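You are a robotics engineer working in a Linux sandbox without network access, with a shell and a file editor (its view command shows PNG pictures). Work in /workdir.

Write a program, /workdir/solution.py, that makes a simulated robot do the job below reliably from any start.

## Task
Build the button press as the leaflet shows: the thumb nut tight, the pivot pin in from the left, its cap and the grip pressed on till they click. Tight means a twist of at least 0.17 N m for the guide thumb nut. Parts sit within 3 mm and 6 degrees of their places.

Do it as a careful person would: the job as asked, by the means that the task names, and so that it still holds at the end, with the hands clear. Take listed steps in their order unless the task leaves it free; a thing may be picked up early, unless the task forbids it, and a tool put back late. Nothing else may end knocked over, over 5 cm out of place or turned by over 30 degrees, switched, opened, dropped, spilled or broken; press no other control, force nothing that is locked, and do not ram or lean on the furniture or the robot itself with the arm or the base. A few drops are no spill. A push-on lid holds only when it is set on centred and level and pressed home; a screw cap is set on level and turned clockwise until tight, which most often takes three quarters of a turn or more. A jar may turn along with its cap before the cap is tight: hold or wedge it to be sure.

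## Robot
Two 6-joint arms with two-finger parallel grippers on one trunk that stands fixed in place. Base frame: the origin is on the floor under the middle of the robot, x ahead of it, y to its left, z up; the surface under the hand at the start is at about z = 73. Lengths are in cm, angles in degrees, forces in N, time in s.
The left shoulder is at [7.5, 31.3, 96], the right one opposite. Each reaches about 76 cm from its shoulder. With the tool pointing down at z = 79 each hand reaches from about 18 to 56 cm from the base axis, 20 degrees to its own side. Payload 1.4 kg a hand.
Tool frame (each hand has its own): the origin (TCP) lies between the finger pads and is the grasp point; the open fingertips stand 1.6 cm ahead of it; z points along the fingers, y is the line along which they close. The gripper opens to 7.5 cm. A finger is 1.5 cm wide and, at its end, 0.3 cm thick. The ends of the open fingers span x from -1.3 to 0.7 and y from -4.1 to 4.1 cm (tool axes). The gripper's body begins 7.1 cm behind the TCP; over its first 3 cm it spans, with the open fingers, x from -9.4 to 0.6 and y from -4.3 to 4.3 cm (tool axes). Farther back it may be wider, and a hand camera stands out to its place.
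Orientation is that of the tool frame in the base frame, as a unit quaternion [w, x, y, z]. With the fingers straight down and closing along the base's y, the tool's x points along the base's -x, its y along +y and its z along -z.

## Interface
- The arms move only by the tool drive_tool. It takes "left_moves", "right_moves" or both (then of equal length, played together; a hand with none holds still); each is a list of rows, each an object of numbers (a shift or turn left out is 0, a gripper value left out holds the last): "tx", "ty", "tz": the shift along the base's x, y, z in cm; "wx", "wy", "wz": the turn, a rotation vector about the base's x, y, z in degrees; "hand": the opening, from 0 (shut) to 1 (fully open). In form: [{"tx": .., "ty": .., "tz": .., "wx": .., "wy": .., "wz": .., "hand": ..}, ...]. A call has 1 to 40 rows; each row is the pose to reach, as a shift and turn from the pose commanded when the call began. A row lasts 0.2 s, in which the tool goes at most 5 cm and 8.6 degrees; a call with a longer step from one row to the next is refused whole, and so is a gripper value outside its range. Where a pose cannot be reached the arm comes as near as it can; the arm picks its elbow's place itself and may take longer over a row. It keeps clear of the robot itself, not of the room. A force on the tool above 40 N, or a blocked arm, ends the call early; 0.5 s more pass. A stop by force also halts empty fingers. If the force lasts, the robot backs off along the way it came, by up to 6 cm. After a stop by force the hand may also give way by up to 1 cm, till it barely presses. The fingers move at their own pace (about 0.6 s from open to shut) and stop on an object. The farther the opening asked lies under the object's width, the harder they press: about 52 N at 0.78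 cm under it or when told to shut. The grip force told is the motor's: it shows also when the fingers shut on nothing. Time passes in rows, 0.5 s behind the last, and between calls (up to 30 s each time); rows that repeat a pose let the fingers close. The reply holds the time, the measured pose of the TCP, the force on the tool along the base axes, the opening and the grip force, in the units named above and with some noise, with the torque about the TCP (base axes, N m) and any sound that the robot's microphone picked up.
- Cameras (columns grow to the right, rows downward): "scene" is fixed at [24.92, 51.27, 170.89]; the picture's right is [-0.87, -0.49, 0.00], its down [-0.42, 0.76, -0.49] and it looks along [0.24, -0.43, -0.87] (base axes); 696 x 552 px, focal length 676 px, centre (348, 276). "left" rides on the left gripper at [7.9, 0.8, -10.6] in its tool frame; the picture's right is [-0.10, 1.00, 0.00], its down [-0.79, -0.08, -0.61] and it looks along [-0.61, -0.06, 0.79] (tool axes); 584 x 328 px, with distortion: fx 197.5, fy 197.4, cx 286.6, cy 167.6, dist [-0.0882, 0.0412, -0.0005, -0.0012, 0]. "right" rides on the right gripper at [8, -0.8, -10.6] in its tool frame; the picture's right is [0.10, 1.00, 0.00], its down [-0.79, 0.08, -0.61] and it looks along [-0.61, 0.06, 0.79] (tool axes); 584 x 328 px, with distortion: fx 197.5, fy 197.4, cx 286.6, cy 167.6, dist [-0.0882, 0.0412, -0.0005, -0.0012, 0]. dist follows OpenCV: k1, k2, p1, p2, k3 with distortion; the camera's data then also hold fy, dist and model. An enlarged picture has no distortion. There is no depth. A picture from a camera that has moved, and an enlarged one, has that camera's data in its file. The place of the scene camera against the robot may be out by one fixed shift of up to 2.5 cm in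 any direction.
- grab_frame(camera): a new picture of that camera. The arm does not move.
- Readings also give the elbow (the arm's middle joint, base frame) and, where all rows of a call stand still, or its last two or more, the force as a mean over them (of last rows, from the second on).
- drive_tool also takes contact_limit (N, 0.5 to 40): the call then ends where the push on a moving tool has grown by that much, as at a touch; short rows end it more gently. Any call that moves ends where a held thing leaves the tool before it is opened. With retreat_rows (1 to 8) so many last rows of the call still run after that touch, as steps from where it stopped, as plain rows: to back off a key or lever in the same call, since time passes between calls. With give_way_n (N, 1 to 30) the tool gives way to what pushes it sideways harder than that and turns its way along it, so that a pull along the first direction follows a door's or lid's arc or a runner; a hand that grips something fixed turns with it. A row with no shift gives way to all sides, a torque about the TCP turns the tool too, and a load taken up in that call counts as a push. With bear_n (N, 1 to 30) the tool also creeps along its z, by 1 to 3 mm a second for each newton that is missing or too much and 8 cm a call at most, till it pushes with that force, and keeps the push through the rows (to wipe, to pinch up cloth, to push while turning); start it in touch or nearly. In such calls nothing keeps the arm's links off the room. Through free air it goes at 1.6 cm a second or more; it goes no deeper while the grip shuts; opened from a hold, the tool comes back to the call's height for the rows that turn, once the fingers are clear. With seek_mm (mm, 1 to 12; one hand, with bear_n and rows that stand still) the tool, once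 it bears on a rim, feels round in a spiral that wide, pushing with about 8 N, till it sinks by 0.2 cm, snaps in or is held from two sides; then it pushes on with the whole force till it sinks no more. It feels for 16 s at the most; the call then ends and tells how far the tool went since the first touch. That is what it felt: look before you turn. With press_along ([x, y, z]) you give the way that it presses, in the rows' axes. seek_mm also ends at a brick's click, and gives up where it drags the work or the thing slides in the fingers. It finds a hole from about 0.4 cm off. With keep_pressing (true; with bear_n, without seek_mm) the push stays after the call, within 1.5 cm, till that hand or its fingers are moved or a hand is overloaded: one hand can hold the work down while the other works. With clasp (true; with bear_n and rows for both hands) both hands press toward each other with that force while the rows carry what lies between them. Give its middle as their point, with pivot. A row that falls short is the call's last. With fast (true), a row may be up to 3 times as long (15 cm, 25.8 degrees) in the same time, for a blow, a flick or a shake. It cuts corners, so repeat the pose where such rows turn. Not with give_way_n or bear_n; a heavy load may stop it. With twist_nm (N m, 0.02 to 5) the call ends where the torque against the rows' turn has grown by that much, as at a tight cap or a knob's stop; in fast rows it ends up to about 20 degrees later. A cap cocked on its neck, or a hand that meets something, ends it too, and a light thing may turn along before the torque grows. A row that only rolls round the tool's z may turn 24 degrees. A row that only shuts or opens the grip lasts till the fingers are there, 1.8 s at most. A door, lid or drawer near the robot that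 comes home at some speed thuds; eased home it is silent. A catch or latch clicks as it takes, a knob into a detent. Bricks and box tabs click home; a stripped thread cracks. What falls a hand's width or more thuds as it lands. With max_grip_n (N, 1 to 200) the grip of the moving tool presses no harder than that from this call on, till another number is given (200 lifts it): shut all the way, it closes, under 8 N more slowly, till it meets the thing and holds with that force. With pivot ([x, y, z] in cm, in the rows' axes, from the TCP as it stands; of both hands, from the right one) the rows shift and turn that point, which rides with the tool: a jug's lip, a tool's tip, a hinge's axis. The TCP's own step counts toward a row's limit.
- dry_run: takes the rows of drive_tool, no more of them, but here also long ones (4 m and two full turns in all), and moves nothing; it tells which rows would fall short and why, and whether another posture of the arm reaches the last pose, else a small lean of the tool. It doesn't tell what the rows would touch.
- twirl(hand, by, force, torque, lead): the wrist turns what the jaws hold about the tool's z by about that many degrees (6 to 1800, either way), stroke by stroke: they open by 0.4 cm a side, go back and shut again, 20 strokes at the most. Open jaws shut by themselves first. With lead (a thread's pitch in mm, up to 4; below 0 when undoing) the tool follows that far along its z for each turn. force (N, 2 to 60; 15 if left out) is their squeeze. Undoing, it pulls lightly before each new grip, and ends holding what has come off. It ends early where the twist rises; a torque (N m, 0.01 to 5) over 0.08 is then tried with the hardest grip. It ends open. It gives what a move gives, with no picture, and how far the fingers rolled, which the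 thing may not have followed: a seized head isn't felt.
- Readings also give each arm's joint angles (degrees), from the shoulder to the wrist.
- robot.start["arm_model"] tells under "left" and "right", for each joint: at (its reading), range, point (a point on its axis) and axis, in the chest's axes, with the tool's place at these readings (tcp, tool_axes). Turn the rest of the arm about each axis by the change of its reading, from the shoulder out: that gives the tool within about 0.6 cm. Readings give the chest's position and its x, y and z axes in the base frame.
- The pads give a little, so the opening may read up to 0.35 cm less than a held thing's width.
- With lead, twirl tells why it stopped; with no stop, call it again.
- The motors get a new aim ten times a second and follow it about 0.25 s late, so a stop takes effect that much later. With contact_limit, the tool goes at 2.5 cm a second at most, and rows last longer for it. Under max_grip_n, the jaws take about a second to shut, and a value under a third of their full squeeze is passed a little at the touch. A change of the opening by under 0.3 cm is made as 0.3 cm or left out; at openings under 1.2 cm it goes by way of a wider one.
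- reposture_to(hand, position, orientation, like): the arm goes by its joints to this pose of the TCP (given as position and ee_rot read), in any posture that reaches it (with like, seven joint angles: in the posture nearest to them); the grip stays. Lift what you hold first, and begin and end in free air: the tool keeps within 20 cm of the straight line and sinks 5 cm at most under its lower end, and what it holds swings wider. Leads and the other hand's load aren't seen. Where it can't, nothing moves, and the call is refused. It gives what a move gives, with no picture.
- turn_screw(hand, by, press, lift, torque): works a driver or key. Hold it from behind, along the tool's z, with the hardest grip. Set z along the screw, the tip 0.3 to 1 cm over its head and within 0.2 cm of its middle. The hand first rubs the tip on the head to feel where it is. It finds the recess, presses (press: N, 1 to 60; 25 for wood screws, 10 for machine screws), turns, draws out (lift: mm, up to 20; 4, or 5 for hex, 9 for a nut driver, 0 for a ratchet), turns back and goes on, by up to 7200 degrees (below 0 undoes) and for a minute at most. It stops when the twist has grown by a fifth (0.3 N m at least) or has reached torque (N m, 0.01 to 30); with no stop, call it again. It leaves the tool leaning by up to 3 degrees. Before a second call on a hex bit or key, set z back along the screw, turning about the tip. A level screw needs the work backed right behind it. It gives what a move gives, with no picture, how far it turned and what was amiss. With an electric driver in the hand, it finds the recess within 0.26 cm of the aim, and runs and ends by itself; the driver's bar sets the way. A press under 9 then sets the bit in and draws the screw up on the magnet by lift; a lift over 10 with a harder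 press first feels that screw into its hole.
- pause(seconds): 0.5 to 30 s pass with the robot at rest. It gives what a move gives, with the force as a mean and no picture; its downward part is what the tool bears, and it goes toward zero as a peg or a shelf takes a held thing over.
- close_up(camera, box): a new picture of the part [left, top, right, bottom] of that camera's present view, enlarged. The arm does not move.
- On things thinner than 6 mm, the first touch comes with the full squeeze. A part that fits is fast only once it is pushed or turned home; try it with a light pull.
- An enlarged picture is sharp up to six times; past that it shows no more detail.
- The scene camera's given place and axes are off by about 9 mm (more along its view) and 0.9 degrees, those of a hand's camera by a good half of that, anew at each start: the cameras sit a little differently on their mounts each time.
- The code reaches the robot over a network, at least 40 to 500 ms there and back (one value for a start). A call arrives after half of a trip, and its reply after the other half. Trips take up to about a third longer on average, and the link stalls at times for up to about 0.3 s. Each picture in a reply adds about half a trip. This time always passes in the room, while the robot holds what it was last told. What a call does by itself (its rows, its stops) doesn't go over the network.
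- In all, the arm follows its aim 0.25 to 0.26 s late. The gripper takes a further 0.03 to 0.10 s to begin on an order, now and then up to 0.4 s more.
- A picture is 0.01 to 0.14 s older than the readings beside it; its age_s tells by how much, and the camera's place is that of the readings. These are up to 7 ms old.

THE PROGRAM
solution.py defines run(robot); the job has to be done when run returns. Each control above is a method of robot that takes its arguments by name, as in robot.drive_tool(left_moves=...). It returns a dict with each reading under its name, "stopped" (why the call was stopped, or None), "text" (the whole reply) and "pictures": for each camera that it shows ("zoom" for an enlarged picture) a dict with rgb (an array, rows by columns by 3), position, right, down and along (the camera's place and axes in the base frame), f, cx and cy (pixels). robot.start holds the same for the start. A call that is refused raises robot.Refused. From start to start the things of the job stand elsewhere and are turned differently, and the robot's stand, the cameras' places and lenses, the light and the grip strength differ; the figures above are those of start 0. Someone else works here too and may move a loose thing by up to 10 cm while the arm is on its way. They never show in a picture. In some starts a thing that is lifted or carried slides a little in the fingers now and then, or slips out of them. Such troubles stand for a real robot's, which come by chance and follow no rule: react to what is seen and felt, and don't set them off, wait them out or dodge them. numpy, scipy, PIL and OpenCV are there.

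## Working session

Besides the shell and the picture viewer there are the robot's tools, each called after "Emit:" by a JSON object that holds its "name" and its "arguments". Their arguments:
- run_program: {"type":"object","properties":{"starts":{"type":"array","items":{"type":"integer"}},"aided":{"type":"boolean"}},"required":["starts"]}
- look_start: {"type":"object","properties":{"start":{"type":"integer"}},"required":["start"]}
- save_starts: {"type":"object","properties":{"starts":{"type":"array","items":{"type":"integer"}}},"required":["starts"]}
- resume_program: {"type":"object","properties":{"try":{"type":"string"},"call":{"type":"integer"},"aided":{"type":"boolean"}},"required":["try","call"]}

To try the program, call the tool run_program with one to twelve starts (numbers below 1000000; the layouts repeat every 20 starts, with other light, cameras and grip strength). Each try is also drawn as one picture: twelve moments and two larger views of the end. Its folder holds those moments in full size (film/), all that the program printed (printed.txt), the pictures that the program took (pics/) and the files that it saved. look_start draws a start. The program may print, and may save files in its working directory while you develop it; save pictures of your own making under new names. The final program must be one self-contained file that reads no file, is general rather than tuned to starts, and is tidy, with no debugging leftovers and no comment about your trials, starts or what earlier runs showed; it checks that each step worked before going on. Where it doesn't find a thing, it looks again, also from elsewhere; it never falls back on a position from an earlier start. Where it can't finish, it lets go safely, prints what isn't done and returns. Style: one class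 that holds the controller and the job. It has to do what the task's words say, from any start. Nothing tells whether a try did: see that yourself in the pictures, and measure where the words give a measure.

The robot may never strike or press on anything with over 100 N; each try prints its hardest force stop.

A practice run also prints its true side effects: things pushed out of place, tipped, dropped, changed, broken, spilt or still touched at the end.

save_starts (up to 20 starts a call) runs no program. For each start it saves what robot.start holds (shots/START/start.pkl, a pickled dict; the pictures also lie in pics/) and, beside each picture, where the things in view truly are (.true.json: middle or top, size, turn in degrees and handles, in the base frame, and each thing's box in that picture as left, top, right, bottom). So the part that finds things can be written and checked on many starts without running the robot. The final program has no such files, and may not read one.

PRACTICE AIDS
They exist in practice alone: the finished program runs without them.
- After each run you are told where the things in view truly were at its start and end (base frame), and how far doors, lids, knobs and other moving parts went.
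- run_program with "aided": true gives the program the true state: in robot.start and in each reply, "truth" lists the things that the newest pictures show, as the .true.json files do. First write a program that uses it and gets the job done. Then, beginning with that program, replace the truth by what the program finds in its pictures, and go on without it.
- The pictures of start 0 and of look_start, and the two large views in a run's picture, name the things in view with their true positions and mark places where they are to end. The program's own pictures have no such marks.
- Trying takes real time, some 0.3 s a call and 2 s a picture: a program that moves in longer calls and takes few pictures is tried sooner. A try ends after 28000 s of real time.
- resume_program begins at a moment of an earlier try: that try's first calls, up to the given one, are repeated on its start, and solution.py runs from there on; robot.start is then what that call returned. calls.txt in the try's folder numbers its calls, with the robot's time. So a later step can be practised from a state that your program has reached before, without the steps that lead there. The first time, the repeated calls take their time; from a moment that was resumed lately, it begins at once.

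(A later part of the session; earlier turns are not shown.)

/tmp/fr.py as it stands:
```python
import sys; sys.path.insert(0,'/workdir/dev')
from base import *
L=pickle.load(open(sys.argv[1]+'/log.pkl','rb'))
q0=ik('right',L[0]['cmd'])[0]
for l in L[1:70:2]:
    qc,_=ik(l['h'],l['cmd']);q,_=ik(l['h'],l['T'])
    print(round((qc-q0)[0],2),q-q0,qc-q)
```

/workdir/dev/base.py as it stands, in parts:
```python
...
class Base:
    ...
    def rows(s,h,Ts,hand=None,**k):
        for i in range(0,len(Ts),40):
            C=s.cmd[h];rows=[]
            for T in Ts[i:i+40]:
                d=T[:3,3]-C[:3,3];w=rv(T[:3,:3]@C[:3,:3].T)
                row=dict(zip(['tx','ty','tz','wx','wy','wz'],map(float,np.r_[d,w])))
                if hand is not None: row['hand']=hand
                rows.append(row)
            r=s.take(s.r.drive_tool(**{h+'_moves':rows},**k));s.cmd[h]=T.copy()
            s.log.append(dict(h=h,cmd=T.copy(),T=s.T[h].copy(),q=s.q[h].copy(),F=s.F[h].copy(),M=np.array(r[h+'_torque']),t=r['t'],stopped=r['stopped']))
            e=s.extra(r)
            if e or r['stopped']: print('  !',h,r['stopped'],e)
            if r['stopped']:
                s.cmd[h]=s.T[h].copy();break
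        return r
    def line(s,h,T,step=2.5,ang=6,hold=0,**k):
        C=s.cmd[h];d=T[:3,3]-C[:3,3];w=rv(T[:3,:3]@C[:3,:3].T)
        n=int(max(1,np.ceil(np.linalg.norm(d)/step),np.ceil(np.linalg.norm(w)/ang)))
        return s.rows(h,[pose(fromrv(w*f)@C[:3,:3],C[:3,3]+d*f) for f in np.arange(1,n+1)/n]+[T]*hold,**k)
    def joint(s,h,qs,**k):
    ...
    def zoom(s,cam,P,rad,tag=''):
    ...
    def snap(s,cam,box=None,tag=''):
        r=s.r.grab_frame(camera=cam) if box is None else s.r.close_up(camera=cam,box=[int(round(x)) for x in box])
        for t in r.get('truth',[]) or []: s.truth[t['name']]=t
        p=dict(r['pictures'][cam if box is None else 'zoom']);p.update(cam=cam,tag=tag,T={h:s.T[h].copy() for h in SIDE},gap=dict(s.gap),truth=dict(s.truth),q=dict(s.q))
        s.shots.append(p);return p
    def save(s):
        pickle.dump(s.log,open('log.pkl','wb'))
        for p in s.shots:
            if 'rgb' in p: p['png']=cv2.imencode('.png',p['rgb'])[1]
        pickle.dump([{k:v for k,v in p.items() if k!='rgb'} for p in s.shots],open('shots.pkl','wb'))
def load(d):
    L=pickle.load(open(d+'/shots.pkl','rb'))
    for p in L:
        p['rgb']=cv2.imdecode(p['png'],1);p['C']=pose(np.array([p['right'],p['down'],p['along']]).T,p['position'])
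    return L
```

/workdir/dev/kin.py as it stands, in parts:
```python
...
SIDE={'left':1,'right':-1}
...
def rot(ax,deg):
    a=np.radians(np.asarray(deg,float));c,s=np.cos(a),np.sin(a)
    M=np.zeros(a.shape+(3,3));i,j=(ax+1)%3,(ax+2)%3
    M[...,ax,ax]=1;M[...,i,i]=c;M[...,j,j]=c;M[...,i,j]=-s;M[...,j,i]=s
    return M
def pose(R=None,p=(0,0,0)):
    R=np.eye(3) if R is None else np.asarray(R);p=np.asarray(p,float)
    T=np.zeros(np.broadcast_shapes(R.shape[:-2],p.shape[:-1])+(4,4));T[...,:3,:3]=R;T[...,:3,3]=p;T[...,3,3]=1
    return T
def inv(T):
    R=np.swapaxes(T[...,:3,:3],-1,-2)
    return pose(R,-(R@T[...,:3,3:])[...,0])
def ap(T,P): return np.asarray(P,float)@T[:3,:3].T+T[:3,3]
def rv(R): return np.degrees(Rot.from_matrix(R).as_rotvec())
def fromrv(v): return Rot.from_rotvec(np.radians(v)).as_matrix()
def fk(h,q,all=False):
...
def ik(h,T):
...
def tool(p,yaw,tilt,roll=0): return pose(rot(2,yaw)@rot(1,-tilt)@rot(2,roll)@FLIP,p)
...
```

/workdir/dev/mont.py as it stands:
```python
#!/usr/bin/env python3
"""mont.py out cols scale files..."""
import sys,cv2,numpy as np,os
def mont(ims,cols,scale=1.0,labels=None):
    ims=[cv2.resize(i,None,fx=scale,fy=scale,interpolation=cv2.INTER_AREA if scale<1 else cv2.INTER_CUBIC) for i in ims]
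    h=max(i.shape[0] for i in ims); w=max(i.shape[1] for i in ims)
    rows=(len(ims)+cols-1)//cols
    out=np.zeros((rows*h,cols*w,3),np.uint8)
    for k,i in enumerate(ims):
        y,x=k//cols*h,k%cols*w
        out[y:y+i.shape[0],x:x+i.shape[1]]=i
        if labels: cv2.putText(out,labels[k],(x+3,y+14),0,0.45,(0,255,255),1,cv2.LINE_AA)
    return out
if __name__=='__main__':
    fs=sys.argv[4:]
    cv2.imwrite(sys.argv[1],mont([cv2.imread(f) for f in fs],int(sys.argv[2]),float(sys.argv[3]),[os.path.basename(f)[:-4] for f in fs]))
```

Emit:
{"name": "run_program", "arguments": {"starts": [8]}}

```text
start 8: the program ran to its end; ended at 154 s after 120 calls; force stops 33, the hardest at 59 N; side effects: none; picture: runs/008_start8/film.png
truly, at the start (base frame, cm): press frame middle [53.9, 0.5, 85.1], turned -90.0 degrees; lower die middle [53.8, 25.8, 76.4], turned -57.0 degrees; guide bush middle [68.0, 18.2, 74.8], turned 65.0 degrees; return spring middle [33.0, 36.1, 74.2], turned -37.0 degrees; press ram middle [43.0, 35.0, 78.0], turned 120.0 degrees; press lever middle [34.7, -15.4, 74.0], turned 28.0 degrees; pivot pin middle [50.9, 30.4, 77.0], turned -57.0 degrees; edge guide middle [55.4, -22.5, 74.1], turned -77.0 degrees; lever grip middle [42.0, -30.2, 74.4], turned 123.0 degrees; guide thumb nut middle [45.2, -18.1, 73.9], turned -73.0 degrees; torn waist middle [39.0, -71.0, 74.7], turned -90.0 degrees; die block middle [50.9, 30.4, 74.6], turned -57.0 degrees; new waist middle [50.0, -71.0, 74.7], turned -90.0 degrees
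truly, at the end (base frame, cm): press frame middle [53.9, 0.5, 85.1], turned -90.0 degrees; lower die middle [53.8, 25.8, 76.4], turned -57.0 degrees; guide bush middle [68.0, 18.2, 74.8], turned 65.0 degrees; return spring middle [33.0, 36.1, 74.2], turned -37.0 degrees; press ram middle [43.0, 35.0, 78.0], turned 120.0 degrees; press lever middle [34.7, -15.4, 74.0], turned 28.0 degrees; pivot pin middle [50.9, 30.4, 77.0], turned -57.0 degrees; edge guide middle [55.4, -22.5, 74.1], turned -77.0 degrees; pivot cap middle [61.3, -16.2, 73.8], turned 31.0 degrees; lever grip middle [42.0, -30.2, 74.4], turned 123.0 degrees; guide thumb nut middle [45.2, -18.1, 73.9], turned -73.0 degrees; die block middle [50.9, 30.4, 74.6], turned -57.0 degrees
ngs are from after the stop); the commanded pose is now the measured one ['stopped in row 8 (right hand): the force on the tool passed its limit at 50 N (the readings are from after the stop); the commanded pose is now the measured one']
  ! right stopped in row 8 (right hand): the force on the tool passed its limit at 49 N (the readings are from after the stop); the commanded pose is now the measured one ['stopped in row 8 (right hand): the force on the tool passed its limit at 49 N (the readings are from after the stop); the commanded pose is now the measured one']
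[ 32.4   -5.36 -69.42] [45.19 -6.   77.4 ] [-2.95  1.91 -2.12] [-0.1  0.1  1.3]
  ! right stopped in row 9 (right hand): the force on the tool passed its limit at 49 N (the readings are from after the stop); the commanded pose is now the measured one ['stopped in row 9 (right hand): the force on the tool passed its limit at 49 N (the readings are from after the stop); the commanded pose is now the measured one']
  ! right stopped in row 9 (right hand): the force on the tool passed its limit at 52 N (the readings are from after the stop); the commanded pose is now the measured one ['stopped in row 9 (right hand): the force on the tool passed its limit at 52 N (the readings are from after the stop); the commanded pose is now the measured one']
[ 32.4   -8.37 -74.32] [45.2  -6.06 77.47] [-2.77  1.88 -2.68] [-0.1  1.4  1.4]
  ! right stopped in row 10 (right hand): the force on the tool passed its limit at 45 N (the readings are from after the stop); the commanded pose is now the measured one ['stopped in row 10 (right hand): the force on the tool passed its limit at 45 N (the readings are from after the stop); the commanded pose is now the measured one']
  ! right stopped in row 10 (right hand): the force on the tool passed its limit at 46 N (the readings are from after the stop); the commanded pose is now the measured one ['stopped in row 10 (right hand): the force on the tool passed its limit at 46 N (the readings are from after the stop); the commanded pose is now the measured one']
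[ 32.4  -10.37 -79.28] [45.17 -6.63 77.48] [-1.52  2.49 -2.36] [ 0.9 -0.3  1.8]
  ! right stopped in row 10 (right hand): the force on the tool passed its limit at 48 N (the readings are from after the stop); the commanded pose is now the measured one ['stopped in row 10 (right hand): the force on the tool passed its limit at 48 N (the readings are from after the stop); the commanded pose is now the measured one']
```

```bash
cd /workdir; python3 /tmp/fr.py $(ls -d runs/* | tail -1)
```

```text
0.0 [ 0.07 -0.11 -1.26  1.01  0.53  0.24] [-0.07  0.11  1.26 -1.01 -0.53 -0.24]
0.2 [ 0.09 -0.11 -0.51  0.79  0.47  0.18] [ 0.11  0.31  0.71 -0.59 -0.27  0.02]
0.4 [ 0.1  -0.17 -0.2   0.74  0.61  0.35] [ 0.3   0.57  0.6  -0.34 -0.21  0.05]
0.6 [ 0.17 -0.22  0.38  0.59  0.59  0.24] [0.43 0.82 0.22 0.01 0.01 0.36]
0.8 [0.4  0.29 0.47 0.87 0.76 0.7 ] [ 0.4   0.51  0.33 -0.07  0.04  0.1 ]
1.0 [0.7  0.65 0.53 0.94 0.78 0.84] [0.3  0.35 0.47 0.06 0.22 0.16]
1.2 [0.87 0.79 0.8  0.89 0.8  0.99] [0.33 0.41 0.4  0.31 0.4  0.21]
1.4 [1.22 0.84 1.18 0.99 1.11 1.22] [0.18 0.56 0.22 0.41 0.29 0.18]
1.6 [1.57 1.1  1.26 1.24 1.15 1.3 ] [0.03 0.5  0.34 0.36 0.45 0.3 ]
1.4 [1.52 1.16 1.18 1.33 1.01 1.12] [-0.12  0.24  0.22  0.07  0.39  0.28]
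1.2 [1.38 1.11 1.32 1.12 1.01 1.15] [-0.18  0.09 -0.12  0.08  0.19  0.05]
1.0 [1.31 1.11 1.28 1.15 1.05 1.21] [-0.31 -0.11 -0.28 -0.15 -0.05 -0.21]
0.8 [0.95 1.14 1.14 1.25 1.08 0.96] [-0.15 -0.34 -0.34 -0.45 -0.28 -0.16]
0.6 [1.02 1.16 0.71 1.14 0.71 0.55] [-0.42 -0.56 -0.11 -0.54 -0.11  0.05]
0.4 [0.87 1.12 0.54 1.16 0.48 0.31] [-0.47 -0.72 -0.14 -0.76 -0.08  0.09]
0.2 [0.79 0.85 0.58 0.93 0.43 0.31] [-0.59 -0.65 -0.38 -0.73 -0.23 -0.11]
0.0 [0.36 0.78 0.51 0.42 0.13 0.2 ] [-0.36 -0.78 -0.51 -0.42 -0.13 -0.2 ]
-0.2 [ 0.03  0.55  0.5   0.07  0.23 -0.28] [-0.23 -0.75 -0.7  -0.27 -0.43  0.08]
-0.4 [ 0.19  0.33  0.21 -0.01 -0.26 -0.47] [-0.59 -0.73 -0.61 -0.39 -0.14  0.07]
-0.6 [-0.11  0.19  0.   -0.02 -0.35 -0.59] [-0.49 -0.79 -0.6  -0.58 -0.25 -0.01]
-0.8 [-0.4  -0.31 -0.2  -0.55 -0.51 -0.57] [-0.4  -0.49 -0.6  -0.25 -0.29 -0.23]
-1.0 [-0.6  -0.32 -0.53 -0.64 -0.65 -0.65] [-0.4  -0.68 -0.47 -0.36 -0.35 -0.35]
-1.2 [-0.86 -0.42 -0.6  -0.7  -0.65 -0.62] [-0.34 -0.78 -0.6  -0.5  -0.55 -0.58]
-1.4 [-1.18 -0.66 -0.66 -1.1  -1.06 -1.28] [-0.22 -0.74 -0.74 -0.3  -0.34 -0.12]
-1.6 [-1.2  -0.79 -1.18 -1.11 -1.35 -1.33] [-0.4  -0.81 -0.42 -0.49 -0.25 -0.27]
-1.4 [-1.11 -0.73 -1.28 -1.09 -1.37 -1.27] [-0.29 -0.67 -0.12 -0.31 -0.03 -0.13]
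-1.2 [-1.03 -0.8  -1.13 -1.3  -1.35 -1.34] [-0.17 -0.4  -0.07  0.1   0.15  0.14]
-1.0 [-0.99 -0.8  -1.14 -1.19 -1.3  -1.29] [-0.01 -0.2   0.14  0.19  0.3   0.29]
-0.8 [-0.85 -0.76 -1.16 -1.13 -1.1  -1.03] [ 0.05 -0.04  0.36  0.33  0.3   0.23]
-0.6 [-0.62 -0.79 -0.77 -0.97 -1.07 -0.97] [0.02 0.19 0.17 0.37 0.47 0.37]
-0.4 [-0.43 -0.76 -0.69 -0.86 -0.96 -0.74] [0.03 0.36 0.29 0.46 0.56 0.34]
-0.2 [-0.36 -0.77 -0.37 -0.88 -0.71 -0.68] [0.16 0.57 0.17 0.68 0.51 0.48]
0.0 [-0.19 -0.7  -0.11 -0.78 -0.47 -0.35] [0.19 0.7  0.11 0.78 0.47 0.35]
0.2 [-0.03 -0.5  -0.13 -0.35 -0.37 -0.26] [0.23 0.7  0.33 0.55 0.57 0.46]
0.4 [ 0.32 -0.09 -0.09 -0.08 -0.3  -0.23] [0.08 0.49 0.49 0.48 0.7  0.63]
```

```bash
cd /workdir; python3 - <<'E'
s=open('/workdir/dev/base.py').read()
s=s.replace("M=np.array(r[h+'_torque']),","M=np.array(r[h+'_torque']),E=np.array(r[h+'_elbow']),")
s=s.replace("if e or r['stopped']: print('  !',h,r['stopped'],e)","if e: print('  !',h,[x[:150] for x in e])")
open('/workdir/dev/base.py','w').write(s)
E
cat > solution.py <<'E'
import sys; sys.path.insert(0,'/workdir/dev')
from base import *
def run(robot):
    s=Base(robot);h='right'
    T=tool([42,-35,90],0,35)
    q0=ik(h,T)[0]
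    s.joint(h,[q0],hand=0)
    for i in range(8): s.rows(h,[T])
    for j in (0,1,2,3):
        e=np.eye(6)[j]
        for a in list(np.arange(0,1.3,.1))+list(np.arange(1.3,-1.3,-.1))+list(np.arange(-1.3,0.05,.1)):
            s.rows(h,[fk(h,q0+a*e)])
    s.save()
E
cat > dev/plot.py <<'E'
import cv2,numpy as np
COL=[(255,0,0),(0,150,0),(0,0,255),(200,150,0),(200,0,200),(0,150,200),(0,0,0),(120,120,120)]
def plot(series,w=1400,h=220,title='',yl=None):
    im=np.full((h,w,3),255,np.uint8)
    lo,hi=(min(np.min(s) for s in series),max(np.max(s) for s in series)) if yl is None else yl
    Y=lambda v:(h-8-(np.asarray(v)-lo)/(hi-lo+1e-9)*(h-16))
    cv2.line(im,(0,int(Y(0))),(w,int(Y(0))),(200,200,200))
    for k,s in enumerate(series):
        P=np.c_[np.linspace(5,w-5,len(s)),Y(s)].astype(np.int32)
        cv2.polylines(im,[P],False,COL[k%8],1,cv2.LINE_AA)
        if len(s)<400:
            for p in P: cv2.circle(im,tuple(map(int,p)),2,COL[k%8],-1)
    cv2.putText(im,f'{title} [{lo:.2f},{hi:.2f}]',(5,14),0,.5,(0,0,0));im[-1]=0
    return im
E
cat > /tmp/fr.py <<'E'
import sys; sys.path.insert(0,'/workdir/dev')
from base import *
from plot import plot
L=pickle.load(open(sys.argv[1]+'/log.pkl','rb'))
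q0=ik('right',L[0]['cmd'])[0]
qc=np.array([ik(l['h'],l['cmd'])[0] for l in L])-q0
q=np.array([ik(l['h'],l['T'])[0] for l in L])-q0
qr=np.array([l['q'] for l in L])-q0
cv2.imwrite('/tmp/a.png',np.vstack([plot([qc[:,j],q[:,j],qr[:,j]],h=170,title=str(j),yl=(-1.4,1.4)) for j in range(6)]))
E
```

```text
(no output)
```

Emit:
{"name": "run_program", "arguments": {"starts": [8]}}

```text
start 8: the program ran to its end; ended at 230 s after 221 calls; force stops 0; side effects: none; picture: runs/009_start8/film.png
truly, at the start (base frame, cm): press frame middle [53.9, 0.5, 85.1], turned -90.0 degrees; lower die middle [53.8, 25.8, 76.4], turned -57.0 degrees; guide bush middle [68.0, 18.2, 74.8], turned 65.0 degrees; return spring middle [33.0, 36.1, 74.2], turned -37.0 degrees; press ram middle [43.0, 35.0, 78.0], turned 120.0 degrees; press lever middle [34.7, -15.4, 74.0], turned 28.0 degrees; pivot pin middle [50.9, 30.4, 77.0], turned -57.0 degrees; edge guide middle [55.4, -22.5, 74.1], turned -77.0 degrees; lever grip middle [42.0, -30.2, 74.4], turned 123.0 degrees; guide thumb nut middle [45.2, -18.1, 73.9], turned -73.0 degrees; torn waist middle [39.0, -71.0, 74.7], turned -90.0 degrees; die block middle [50.9, 30.4, 74.6], turned -57.0 degrees; new waist middle [50.0, -71.0, 74.7], turned -90.0 degrees
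truly, at the end (base frame, cm): press frame middle [53.9, 0.5, 85.1], turned -90.0 degrees; lower die middle [53.8, 25.8, 76.4], turned -57.0 degrees; guide bush middle [68.0, 18.2, 74.8], turned 65.0 degrees; return spring middle [33.0, 36.1, 74.2], turned -37.0 degrees; press ram middle [43.0, 35.0, 78.0], turned 120.0 degrees; press lever middle [34.7, -15.4, 74.0], turned 28.0 degrees; pivot pin middle [50.9, 30.4, 77.0], turned -57.0 degrees; edge guide middle [55.4, -22.5, 74.1], turned -77.0 degrees; pivot cap middle [61.3, -16.2, 73.8], turned 31.0 degrees; lever grip middle [42.0, -30.2, 74.4], turned 123.0 degrees; guide thumb nut middle [45.2, -18.1, 73.9], turned -73.0 degrees; torn waist middle [39.0, -71.0, 74.7], turned -90.0 degrees; new waist middle [50.0, -71.0, 74.7], turned -90.0 degrees; die block middle [50.9, 30.4, 74.6], turned -57.0 degrees
```

```bash
cd /workdir; python3 /tmp/fr.py $(ls -d runs/* | tail -1)
```

```text
(no output)
```

View /tmp/a.png

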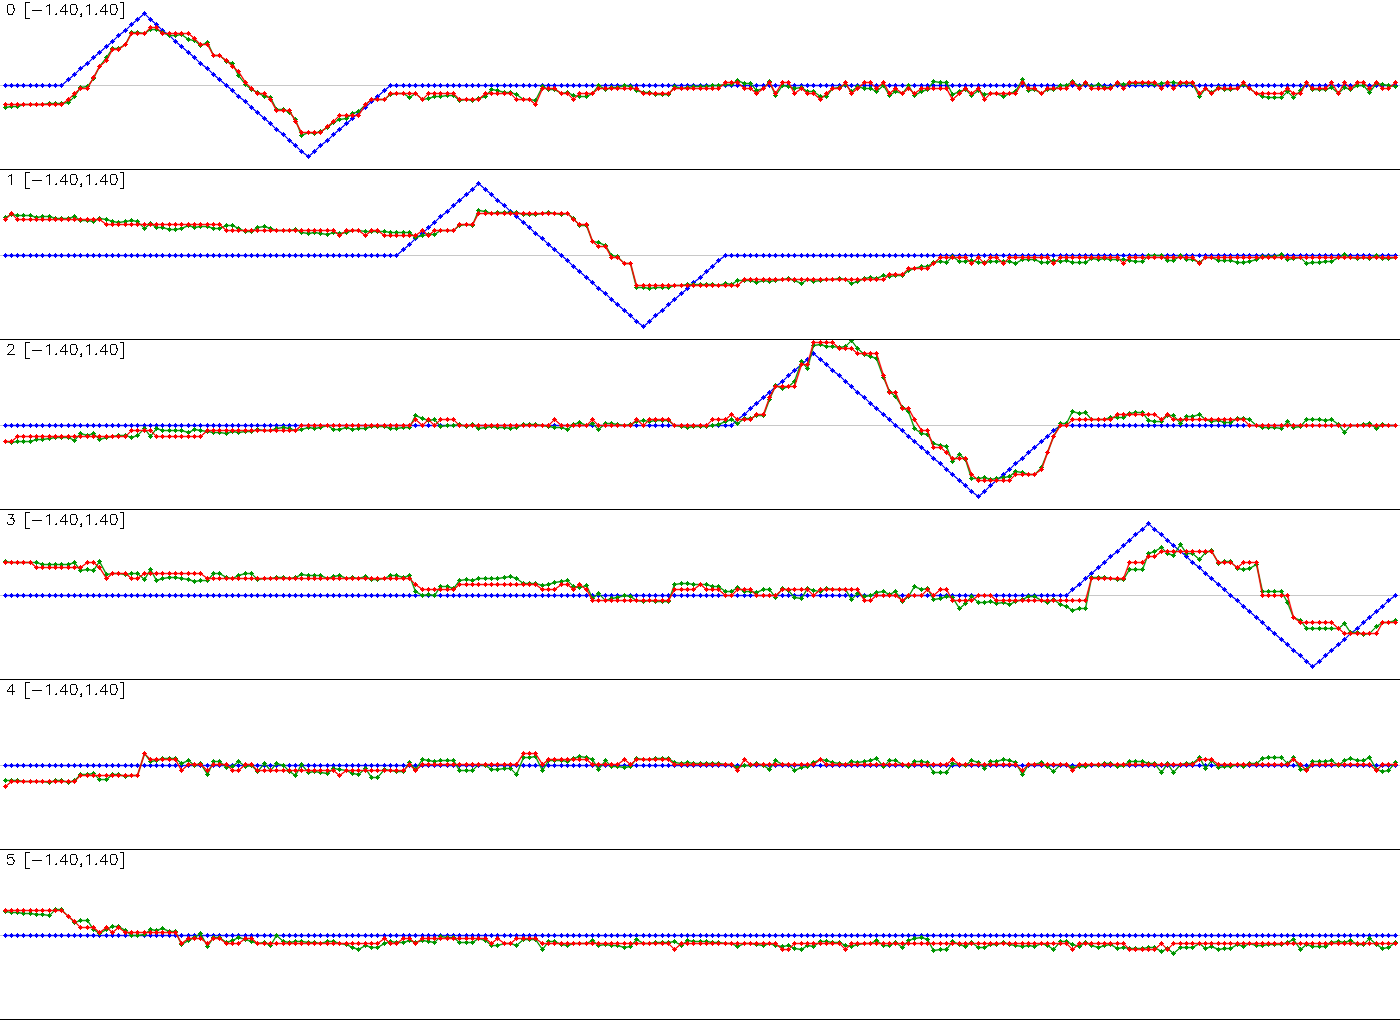

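```bash
cd /workdir; cat > /tmp/v.py <<'E'
import sys; sys.path.insert(0,'/workdir/dev')
from base import *
from mont import mont
ims=[]
for st in (16,10):
    L=load(f'runs/005_start{st}')
    ims+=[p['rgb'][:,:,::-1] for p in L if p['tag']=='frame']+[p['rgb'][:,:,::-1] for p in L if p['tag']=='frame_part'][:1]
cv2.imwrite(f'/tmp/a.png',mont(ims,2,1))
E
python3 /tmp/v.py
```

```text
(no output)
```

View /tmp/a.png

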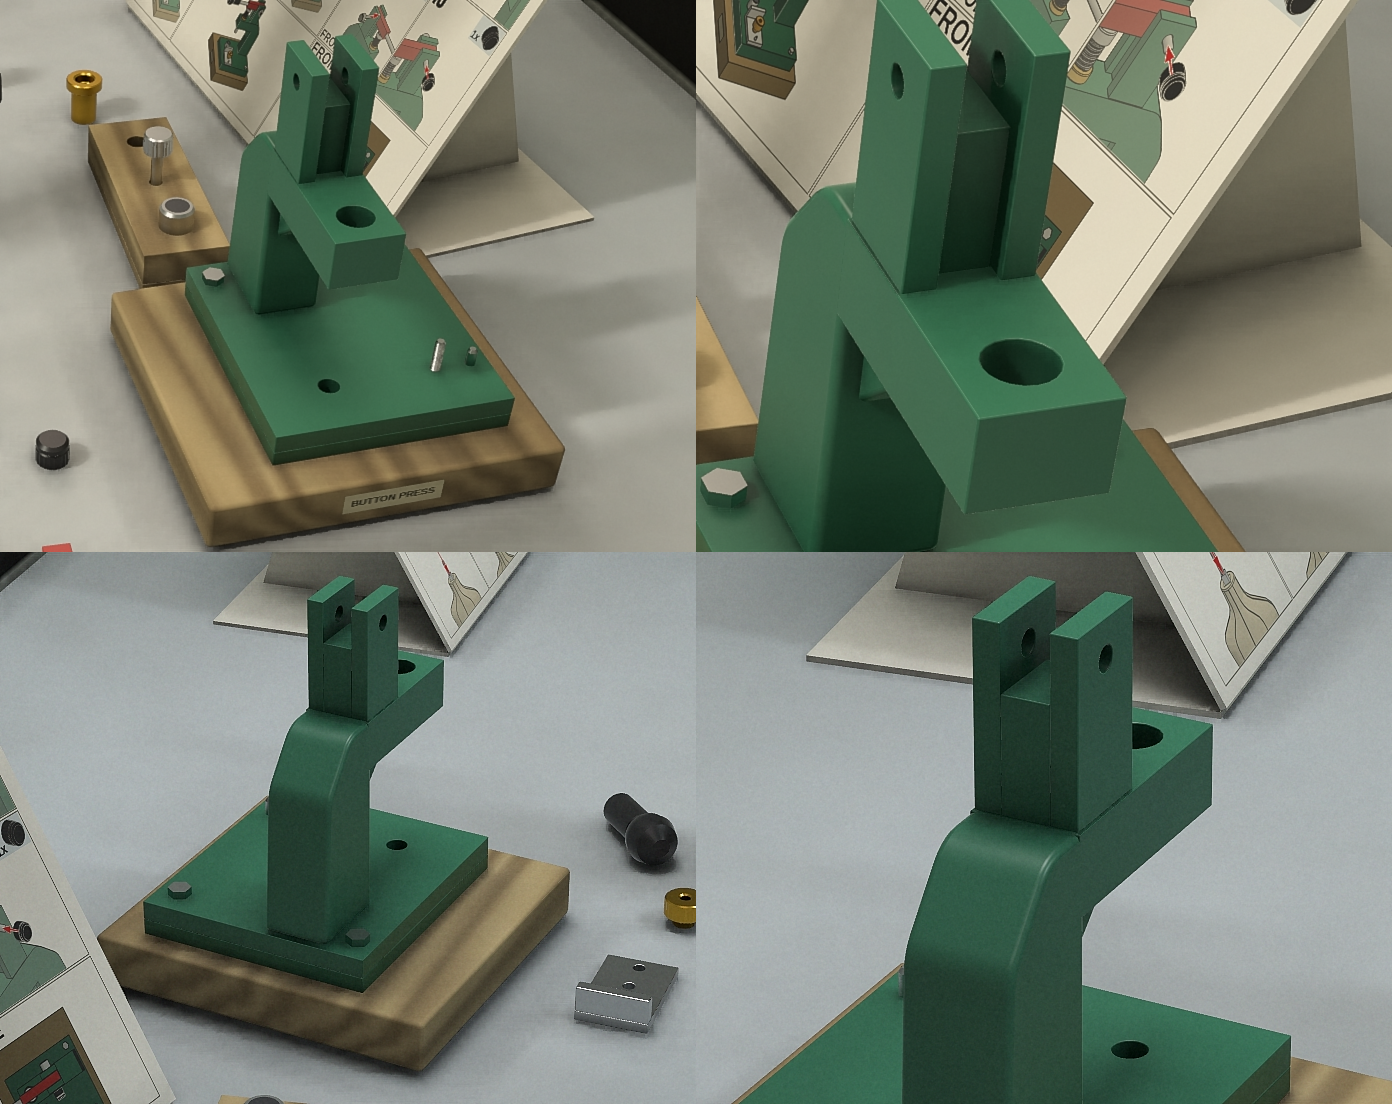

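```bash
cd /workdir; cat > /tmp/ba.py <<'E'
import sys; sys.path.insert(0,'/workdir/dev')
from base import *
from scipy.optimize import least_squares
par=dict(pl=-4.5,pr=10,pf=-3.5,pb=13,pz=4.8,wz=3,w=2,nf=-2.2,nt=15,nb=12,ci=.9,cf=3.5,cb=7.5,py=5.5,pzz=22.3,sx=6.6,sz=7,dx=8.8,dz=6,bz=21,bf=4.5,bx=8.5,by=11.3,bl=-3.2,coly=7.5,colb=12.5)
obs={(16,'frame',0):[('pl,pf,pz',277,439),('pr,pf,pz',514,399),('pl,pb,pz',186,268),('pl,pf,wz',273,463),('-w,nf,nt',334,243),('w,nf,nt',405,235),('-w,nf,nb',329,287),('w,nf,nb',397,279),('0,0,nt',355,216),('0,0,pz',328.5,385.5),('sx,0,pz',436,370),('sx,0,sz',441,340),('dx,0,pz',470,363),('dx,0,dz',472,348),('-w,cb,24.2',286,41),('-w,cf,24.2',311,74),('-ci,cf,24.2',329,72),('ci,cf,24.2',361,68),('w,cf,24.2',378,66),('w,cb,24.2',351,33),('-w,cf,nt',300,181),('-w,py,pzz',296,80),('bl,by,pz+.5',213,274)],
(16,'frame_part',0):[('-w,nf,nt',281,418),('w,nf,nt',430,400),('-w,nf,nb',271,513),('w,nf,nb',413,493),('0,0,nt',325,362),('-w,cf,24.2',233,68),('-ci,cf,24.2',268,65),('ci,cf,24.2',336,56),('w,cf,24.2',372,52),('-w,cf,nt',209,292),('-w,py,pzz',201,78),('ci,py,pzz',302,71),('ci,bf,bz',314,128),('-w,coly,nb',144,315)],
(10,'frame',0):[('pr,pb,pz',144,903-552),('pl,pb,pz',363,965-552),('pl,pf,pz',488,838-552),('pl,pb,wz',363,991-552),('0,0,pz',397,845-552),('bx,by,pz+.5',180,888-552),('bl,by,pz+.5',358,935-552),('w,cb,24.2',308,600-552),('-w,cb,24.2',367,611-552),('-w,cf,24.2',399,588-552),('w,cf,24.2',340,576-552),('-w,nf,nt',444,660-552),('-w,nf,nb',443,706-552),('-w,py,pzz',383,622-552)],
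(10,'frame_part',0):[('w,cb,24.2',973-696,617-552),('ci,cb,24.2',1000-696,623-552),('-ci,cb,24.2',1052-696,633-552),('-w,cb,24.2',1080-696,639-552),('-w,cf,24.2',1133-696,597-552),('w,cf,24.2',1030-696,576-552),('ci,cb,bz',1002-696,696-552),('-w,cf,nt',1131-696,790-552),('-w,nf,nt',1212-696,724-552),('-w,nf,nb',1211-696,804-552),('-w,py,pzz',1105-696,658-552),('0,0,pz',1130-696,1050-552),('pl,pf,pz',1291-696,1037-552)]}
Ls={st:load(f'runs/005_start{st}') for st in (10,16)}
keys=list(par)
def res(x):
    d=dict(zip(keys,x));r=[]
    for (st,tag,i),ob in obs.items():
        p=[p for p in Ls[st] if p['tag']==tag][i];t=p['truth']['press frame']
        e=x[len(keys)+6*(st==10):][:6]
        F=pose(rot(2,t['yaw']),t['centre'])@pose(fromrv(e[3:]),e[:3])@pose(None,[-1.75,-4.25,-12.1])
        for ex,u,v in ob:
            c=ap(inv(p['C'])@F,eval(ex,{},d));r+=[p['cx']+p['f']*c[0]/c[2]-u,p['cy']+p['f']*c[1]/c[2]-v]
    return np.r_[r,x[len(keys):]/1.0,(d['wz']-3)*30,(x[:len(keys)]-list(par.values()))*.01]
o=least_squares(res,np.r_[list(par.values()),np.zeros(12)],loss='soft_l1')
print({k:round(float(v),2) for k,v in zip(keys,o.x)},o.x[len(keys):],np.abs(o.fun).max())
E
python3 /tmp/ba.py
```

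```text
{'pl': -4.63, 'pr': 10.26, 'pf': -3.64, 'pb': 13.55, 'pz': 5.09, 'wz': 3.01, 'w': 1.94, 'nf': -2.2, 'nt': 17.32, 'nb': 14.27, 'ci': 0.94, 'cf': 3.88, 'cb': 7.76, 'py': 5.82, 'pzz': 22.81, 'sx': 6.9, 'sz': 7.35, 'dx': 9.13, 'dz': 6.32, 'bz': 21.64, 'bf': 4.56, 'bx': 8.75, 'by': 11.8, 'bl': -3.42, 'coly': 7.57, 'colb': 12.5} [ 0.85  2.83  0.06 -0.18 -0.2   0.35  3.84 -6.05  0.52 -0.39 -0.17  0.69] 6.05435184930269
```

```bash
cd /workdir; cat > dev/vis.py <<'E'
from kin import *
import cv2
FACES=16
def unit(v):
    v=np.asarray(v,float);return v/np.maximum(np.linalg.norm(v,axis=-1,keepdims=True),1e-12)
def along(z,at=(0,0,0)):
    z=unit(z);x=unit(np.cross([0,1,0] if abs(z[1])<.9 else [0,0,-1],z))
    return pose(np.array([x,np.cross(z,x),z]).T,at)
EMPTY=dict(edge=np.zeros((0,6)),cone=np.zeros((0,9)),solid=np.zeros((0,FACES+2,4)))
def join(*ms): return {k:np.concatenate([EMPTY[k]]+[m[k] for m in ms if k in m]) for k in EMPTY}
def moved(T,m):
    m=join(m);R=T[:3,:3];n=m['solid'][...,:3]@R.T
    return dict(edge=np.c_[ap(T,m['edge'][:,:3]),m['edge'][:,3:]@R.T],cone=np.c_[ap(T,m['cone'][:,:3]),m['cone'][:,3:6]@R.T,m['cone'][:,6:]],
        solid=np.concatenate([n,m['solid'][...,3:]+(n@T[:3,3])[...,None]],-1))
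def wire(pts,step=.25):
    out=[]
    for a,b in zip(np.array(pts[:-1],float),np.array(pts[1:],float)):
        n=max(1,round(np.linalg.norm(b-a)/step))
        out.append(np.c_[a+(np.arange(n)[:,None]+.5)/n*(b-a),np.tile(unit(b-a),(n,1))])
    return dict(edge=np.vstack(out))
def ring(r,at,axis=(0,0,1),step=.12):
    a=np.linspace(0,2*np.pi,max(16,round(2*np.pi*r/step)),endpoint=False)
    return moved(along(axis,at),dict(edge=np.c_[r*np.cos(a),r*np.sin(a),0*a,-np.sin(a),np.cos(a),0*a]))
def planes(rows):
    rows=np.array(rows,float);rows/=np.linalg.norm(rows[:,:3],axis=1)[:,None]
    return dict(solid=rows[np.arange(FACES+2)%len(rows)][None])
def hull(pts):
    from scipy.spatial import ConvexHull
    return planes(np.unique(ConvexHull(pts).equations.round(4),axis=0)*[1,1,1,-1])
def block(x,y,z): return planes([(-1,0,0,-x[0]),(1,0,0,x[1]),(0,-1,0,-y[0]),(0,1,0,y[1]),(0,0,-1,-z[0]),(0,0,1,z[1])])
def box(x,y,z,step=.25):
    loop=[(x[0],y[0]),(x[1],y[0]),(x[1],y[1]),(x[0],y[1]),(x[0],y[0])]
    return join(block(x,y,z),*[wire([(*p,h) for p in loop],step) for h in z],*[wire([(*p,h) for h in z],step) for p in loop[:4]])
def rod(a,b,r):
    a,b=np.array(a,float),np.array(b,float)
    return dict(cone=np.r_[a,unit(b-a),r,r,np.linalg.norm(b-a)][None])
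def lathe(profile,at=(0,0,0),axis=(0,0,1),rings=True):
    parts=[ring(r,(0,0,z)) for r,z in profile if rings and r>0]
    a=np.linspace(0,2*np.pi,FACES,endpoint=False)
    for (r0,z0),(r1,z1) in zip(profile,profile[1:]):
        if z1>z0:
            k=(r1-r0)/(z1-z0);c=np.cos(np.pi/FACES)
            parts+=[dict(cone=np.array([[0,0,z0,0,0,1,r0,r1,z1-z0]])),planes([(np.cos(t),np.sin(t),-k*c,(r0-k*z0)*c) for t in a]+[(0,0,-1,-z0),(0,0,1,z1)])]
    return moved(along(axis,at),join(*parts))
def hidden(P,eye,solid,grow=-.015):
    if not len(solid) or not len(P): return np.zeros(len(P),bool)
    n=solid[...,:3].reshape(-1,3).astype(np.float32);P=P.astype(np.float32)
    gap=(solid[...,3].ravel()+grow).astype(np.float32)-P@n.T;rate=(np.float32(eye)-P)@n.T
    t=(gap/np.where(np.abs(rate)<1e-9,np.float32(1e-9),rate)).reshape(len(P),len(solid),-1);rate=rate.reshape(t.shape)
    return (np.where(rate<=-1e-9,t,0).max(2)<np.where(rate>-1e-9,t,1).min(2)).any(1)
def view(p,C=None):
    img=cv2.GaussianBlur(np.log(p['rgb'].astype(np.float32)+25),(0,0),1.0)
    gx,gy=cv2.Sobel(img,-1,1,0,scale=1/8),cv2.Sobel(img,-1,0,1,scale=1/8)
    S=np.dstack([(gx*gx).sum(2),(gx*gy).sum(2),(gy*gy).sum(2)])
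    C=pose(np.array([p['right'],p['down'],p['along']]).T,p['position']) if C is None else C
    return dict(C=C,f=p['f'],c=np.array([p['cx'],p['cy']])-.5,S=S,size=np.array(img.shape[1::-1]),rgb=p['rgb'],floor=max(.002,1.5*float(np.sqrt(np.percentile(S[::3,::3,0]+S[::3,::3,2],40)))))
def proj(v,P):
    c=ap(inv(v['C']),P);return v['c']+v['f']*c[...,:2]/np.maximum(c[...,2:],.5)
def outline(m,T,v,cover=None,border=3):
    eye=ap(inv(T),v['C'][:3,3]);E=[m['edge']]
    for *oa,r0,r1,h in m['cone']:
        o,a=np.array(oa[:3]),np.array(oa[3:]);d=eye-o;side=d-a*(d@a);c=(r0+(r1-r0)/h*(d@a))/np.linalg.norm(side)
        if abs(c)<1:
            f=np.linspace(0,1,2*max(1,round(h/(.1 if h<3 else .25)))+1)[1::2,None]
            for sg in (-1,1):
                u=unit(side)*c+sg*np.sqrt(1-c*c)*np.cross(a,unit(side));g=a*h+u*(r1-r0)
                E.append(np.c_[o+u*r0+f*g,np.tile(unit(g),(len(f),1))])
    E=np.vstack(E);uv=proj(v,ap(T,E[:,:3]))
    E=E[((uv>border)&(uv<v['size']-1-border)).all(1)&((ap(T,E[:,:3])-v['C'][:3,3])@v['C'][:3,2]>2)]
    E=E[np.abs((unit(eye-E[:,:3])*E[:,3:]).sum(1))<.97]
    E=E[~hidden(E[:,:3],eye,m['solid'])]
    if cover is not None: E=E[~hidden(ap(T,E[:,:3]),v['C'][:3,3],cover['solid'],.03)]
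    return E
def normals(v,T,E):
    uv=proj(v,ap(T,E[:,:3]));t=unit(proj(v,ap(T,E[:,:3]+.01*E[:,3:]))-uv)
    return uv,np.c_[-t[:,1],t[:,0]]
def response(S,nx,ny):
    across=S[...,0]*nx*nx+2*S[...,1]*nx*ny+S[...,2]*ny*ny
    return np.sqrt(np.maximum(3*across-2*(S[...,0]+S[...,2]),0))
def strength(v,r):
    r=np.maximum(r-v['floor']*.7,0);return r/(r+2.5*v['floor'])
def peaks(v,uv,n,reach):
    d=np.arange(-reach-1,reach+2.)
    grid=(uv[:,None]+n[:,None]*d[:,None]).astype(np.float32);t=np.c_[n[:,1],-n[:,0]].astype(np.float32)[:,None]
    S=sum(cv2.remap(v['S'],grid+k*t,None,cv2.INTER_LINEAR) for k in (-2,0,2))/3
    r=response(S,n[:,:1],n[:,1:]);a,b,c=r[:,:-2],r[:,1:-1],r[:,2:]
    top=(b>=a)&(b>c)
    return d[1:-1]+np.where(top,.5*(a-c)/np.minimum(a-2*b+c,-1e-9),0),np.where(top,strength(v,b),0)
def nudge(T,d): return T@pose(fromrv(d[3:]),d[:3])
def fit(m,T,views,sigma,prior=None,cover=None,widths=(4,2,1),full=False):
    prior=T if prior is None else prior;W=np.diag(1/np.asarray(sigma,float)**2);score=0;count=0;H=W
    for w in widths:
        sets=[]
        for v in views:
            E=outline(m,T,v,cover)
            if len(E):
                uv,n=normals(v,T,E);sets.append((v,E,uv,n,*peaks(v,uv,n,int(2.5*w+2))))
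        if not sets: return T,0.,0,W
        for it in range(4):
            D=inv(prior)@T;H=W.copy();g=-W@np.r_[D[:3,3],rv(D[:3,:3])];sc=[]
            for v,E,uv,n,off,st in sets:
                M=inv(v['C'])@T;c=ap(M,E[:,:3]);e=off-((proj(v,ap(T,E[:,:3]))-uv)*n).sum(1)[:,None]
                like=st*np.exp(-.5*(e/w)**2);k=like.argmax(1);i=np.arange(len(k));e,like=e[i,k],like[i,k]
                Jt=(np.c_[n,-(n*c[:,:2]).sum(1)/c[:,2]]*v['f']/c[:,2:])@M[:3,:3]
                J=np.c_[Jt,np.radians(np.cross(E[:,:3],Jt))];wt=like/w**2*.3
                H+=J.T@(J*wt[:,None]);g+=J.T@(wt*e);sc.append(like)
            T=nudge(T,np.linalg.solve(H,g))
    sc=np.concatenate(sc)
    return T,float(sc.mean()),len(sc),H
def channels(v,k):
    if ('maps',k) not in v:
        a=np.arange(8)*np.pi/8;ker=np.ones((k+1,k+1),np.uint8)
        raw=[strength(v,response(v['S'],np.float32(np.cos(t)),np.float32(np.sin(t)))) for t in a]
        v['maps',k]=[cv2.dilate(r,ker)[::k,::k] if k>1 else r for r in raw]
    return v['maps',k]
def sweep(m,T,v,reach,cover=None,k=2,most=200):
    E=outline(m,T,v,cover,border=-reach//2);E=E[::len(E)//most+1];R=reach//k
    total=np.zeros((2*R+1,2*R+1),np.float32)
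    if len(E)<10: return total
    uv,n=normals(v,T,E);maps=channels(v,k);h,w=maps[0].shape
    for (x,y),b in zip(np.round(uv/k).astype(int),np.round(np.arctan2(n[:,1],n[:,0])*8/np.pi).astype(int)%8):
        x0,x1,y0,y1=max(x-R,0),min(x+R+1,w),max(y-R,0),min(y+R+1,h)
        if x1>x0 and y1>y0: total[y0-y+R:y1-y+R,x0-x+R:x1-x+R]+=maps[b][y0:y1,x0:x1]
    return total/len(E)
def search(m,Ts,v,reach,sigma,cover=None,k=2,keep=4,mid=(0,0,0)):
    c=[]
    for T in Ts:
        S=sweep(m,T,v,reach,cover,k);R=len(S)//2
        top=np.argwhere((S==cv2.dilate(S,np.ones((5,5))))&(S>.75*S.max()))
        for y,x in top[np.argsort(-S[tuple(top.T)])[:keep]]:
            p=ap(T,mid);d=ap(inv(v['C']),p);T1=T.copy();T1[:3,3]+=v['C'][:3,:2]@[x-R,y-R]*k*d[2]/v['f']
            c.append((S[y,x],T1,T))
    c.sort(key=lambda a:-a[0])
    out=[fit(m,T1,[v],sigma,T0,cover,widths=(1.5*k,2,1)) for _,T1,T0 in c[:keep]]
    return max(out,key=lambda o:o[1]) if out else (Ts[0],0.,0,None)
def draw(img,v,m,T,cover=None,col=(0,255,255),z=1):
    E=outline(m,T,v,cover)
    for u in proj(v,ap(T,E[:,:3])): cv2.circle(img,tuple(np.round(((u+.5)*z-.5)*16).astype(int)),12,col,-1,cv2.LINE_AA,4)
    return img
E
cat > dev/geom.py <<'E'
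from vis import *
FP=dict(pl=-4.5,pr=10,pf=-3.5,pb=13.1,pz=5.4,wz=3.4,w=1.9,nf=-2.15,nt=17.3,nb=14.3,ci=.9,cf=3.75,cb=7.5,top=24.2,py=5.6,pzz=22.7,sx=6.7,sz=7.6,dx=8.9,dz=6.6,bz=21.6,bf=4.5,coly=7.4,colb=12.3,rb=1.03,rd=.55,rp=.45,rs=.3,rw=.3,wl=-9,wr=12.5,wf=-6,wb=14.5,wr_=.4,cr=.5,colz=13.5)
def frame(g=FP):
    globals().update(g)
    parts=[box((pl,pr),(pf,pb),(wz,pz)),block((wl+.15,wr-.15),(wf+.15,wb-.15),(0,wz-.1)),
      block((-w,w),(nf,cb),(nb,nt)),wire([(-w,cf,nt),(-w,nf,nt),(w,nf,nt),(w,cf,nt)]),wire([(-w,coly-.5,nb),(-w,nf,nb),(w,nf,nb),(w,coly-.5,nb)]),
      wire([(-w,nf,nb),(-w,nf,nt)]),wire([(w,nf,nb),(w,nf,nt)]),
      block((-ci,ci),(bf,cb),(nt,bz)),wire([(-ci,bf,bz),(ci,bf,bz),(ci,cb,bz),(-ci,cb,bz),(-ci,bf,bz)]),
      hull([(x,y,z) for x in(-w+.1,w-.1) for y,z in[(coly+.1,pz),(colb-.1,pz),(colb-.4,colz),(9.8,nt-.7),(coly+.1,nt)]]),
      ring(rb,(0,0,nt)),ring(rd,(0,0,pz)),lathe([(rs,pz),(rs,sz)],(sx,0,0)),lathe([(rw,pz),(rw,dz)],(dx,0,0))]
    for s in(-1,1):
        x=sorted((s*ci,s*w));loop=[(x[0],cf),(x[1],cf),(x[1],cb),(x[0],cb),(x[0],cf)]
        parts+=[block(x,(cf,cb),(nt,top)),wire([(*p,top) for p in loop]),wire([(x[0],cf,nt),(x[1],cf,nt)]),wire([(s*w,cf,nt),(s*w,cf,top)]),wire([(s*ci,cf,nt),(s*ci,cf,top)]),wire([(s*w,cb,nt),(s*w,cb,top)]),wire([(s*ci,cb,bz),(s*ci,cb,top)]),
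          ring(rp,(s*w,py,pzz),(1,0,0)),ring(rp,(s*ci,py,pzz),(1,0,0)),rod((s*(w-cr),coly+cr,pz+.5),(s*(w-cr),coly+cr,12),cr)]
    r=wr_;loop=[(wl+r,wf+r),(wr-r,wf+r),(wr-r,wb-r),(wl+r,wb-r),(wl+r,wf+r)]
    parts+=[rod((*a,wz-r),(*b,wz-r),r) for a,b in zip(loop,loop[1:])]+[rod((*a,.6),(*a,wz-r),r) for a in loop[:4]]
    return join(*parts)
def frame_truth(t): return pose(rot(2,t['yaw']),[*t['centre'][:2],73])@pose(None,[-1.75,-4.25,0])
E
cat > /tmp/v.py <<'E'
import sys; sys.path.insert(0,'/workdir/dev')
from base import *
from geom import *
from mont import mont
ims=[];m=frame()
for st in (16,10,0):
    L=load(f'runs/005_start{st}')
    p=[p for p in L if p['tag']=='frame'][0];v=view(p);T=frame_truth(p['truth']['press frame'])
    t=time.time();T1,sc,n,H=search(m,[T],v,120,[3,3,3,2,2,2],mid=(0,4,10));print(time.time()-t,sc,n,(inv(T)@T1)[:3,3],rv((inv(T)@T1)[:3,:3]),v['floor'])
    ims.append(draw(p['rgb'][:,:,::-1].copy(),v,m,T1))
cv2.imwrite(f'/tmp/a.png',mont(ims,2,1))
E
python3 /tmp/v.py
cat > solution.py <<'E'
import sys; sys.path.insert(0,'/workdir/dev')
from base import *
def run(robot):
    s=Base(robot)
    for h in SIDE:
        q=s.q[h].copy()
        q1=np.array([q[0],-30,110,60,0,0])
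        q2=np.array([SIDE[h]*80,-75,150,15,0,0])
        s.joint(h,[q1,q2])
    s.snap('scene',tag='all')
    for n,t in list(s.truth.items()):
        if 'button' in n or 'waist' in n or n in('leaflet','hip section'): continue
        if n=='press frame':
            s.zoom('scene',t['centre'],16,'frame')
            T=pose(rot(2,t['yaw']),t['centre'])
            for p in [(-2,0,8),(2,-3,-6),(0,5,-5)]: s.zoom('scene',ap(T,p),1,'frame_part')
        else: s.zoom('scene',t['centre'],max(t['size'])/2+1,n)
    s.save()
E
```

```text
0.0737295150756836 0.5286198041375635 1345 [-0.17  0.54  1.77] [ 0.04 -0.3   0.5 ] 0.009144032606855035
0.06314969062805176 0.5247647337030432 1149 [ 2.43 -3.36  1.98] [-1.03 -0.33  0.24] 0.01066422276198864
0.06706833839416504 0.5771694360696373 1321 [-0.35  0.03  0.86] [ 0.26  0.15 -0.88] 0.006584693910554051
```

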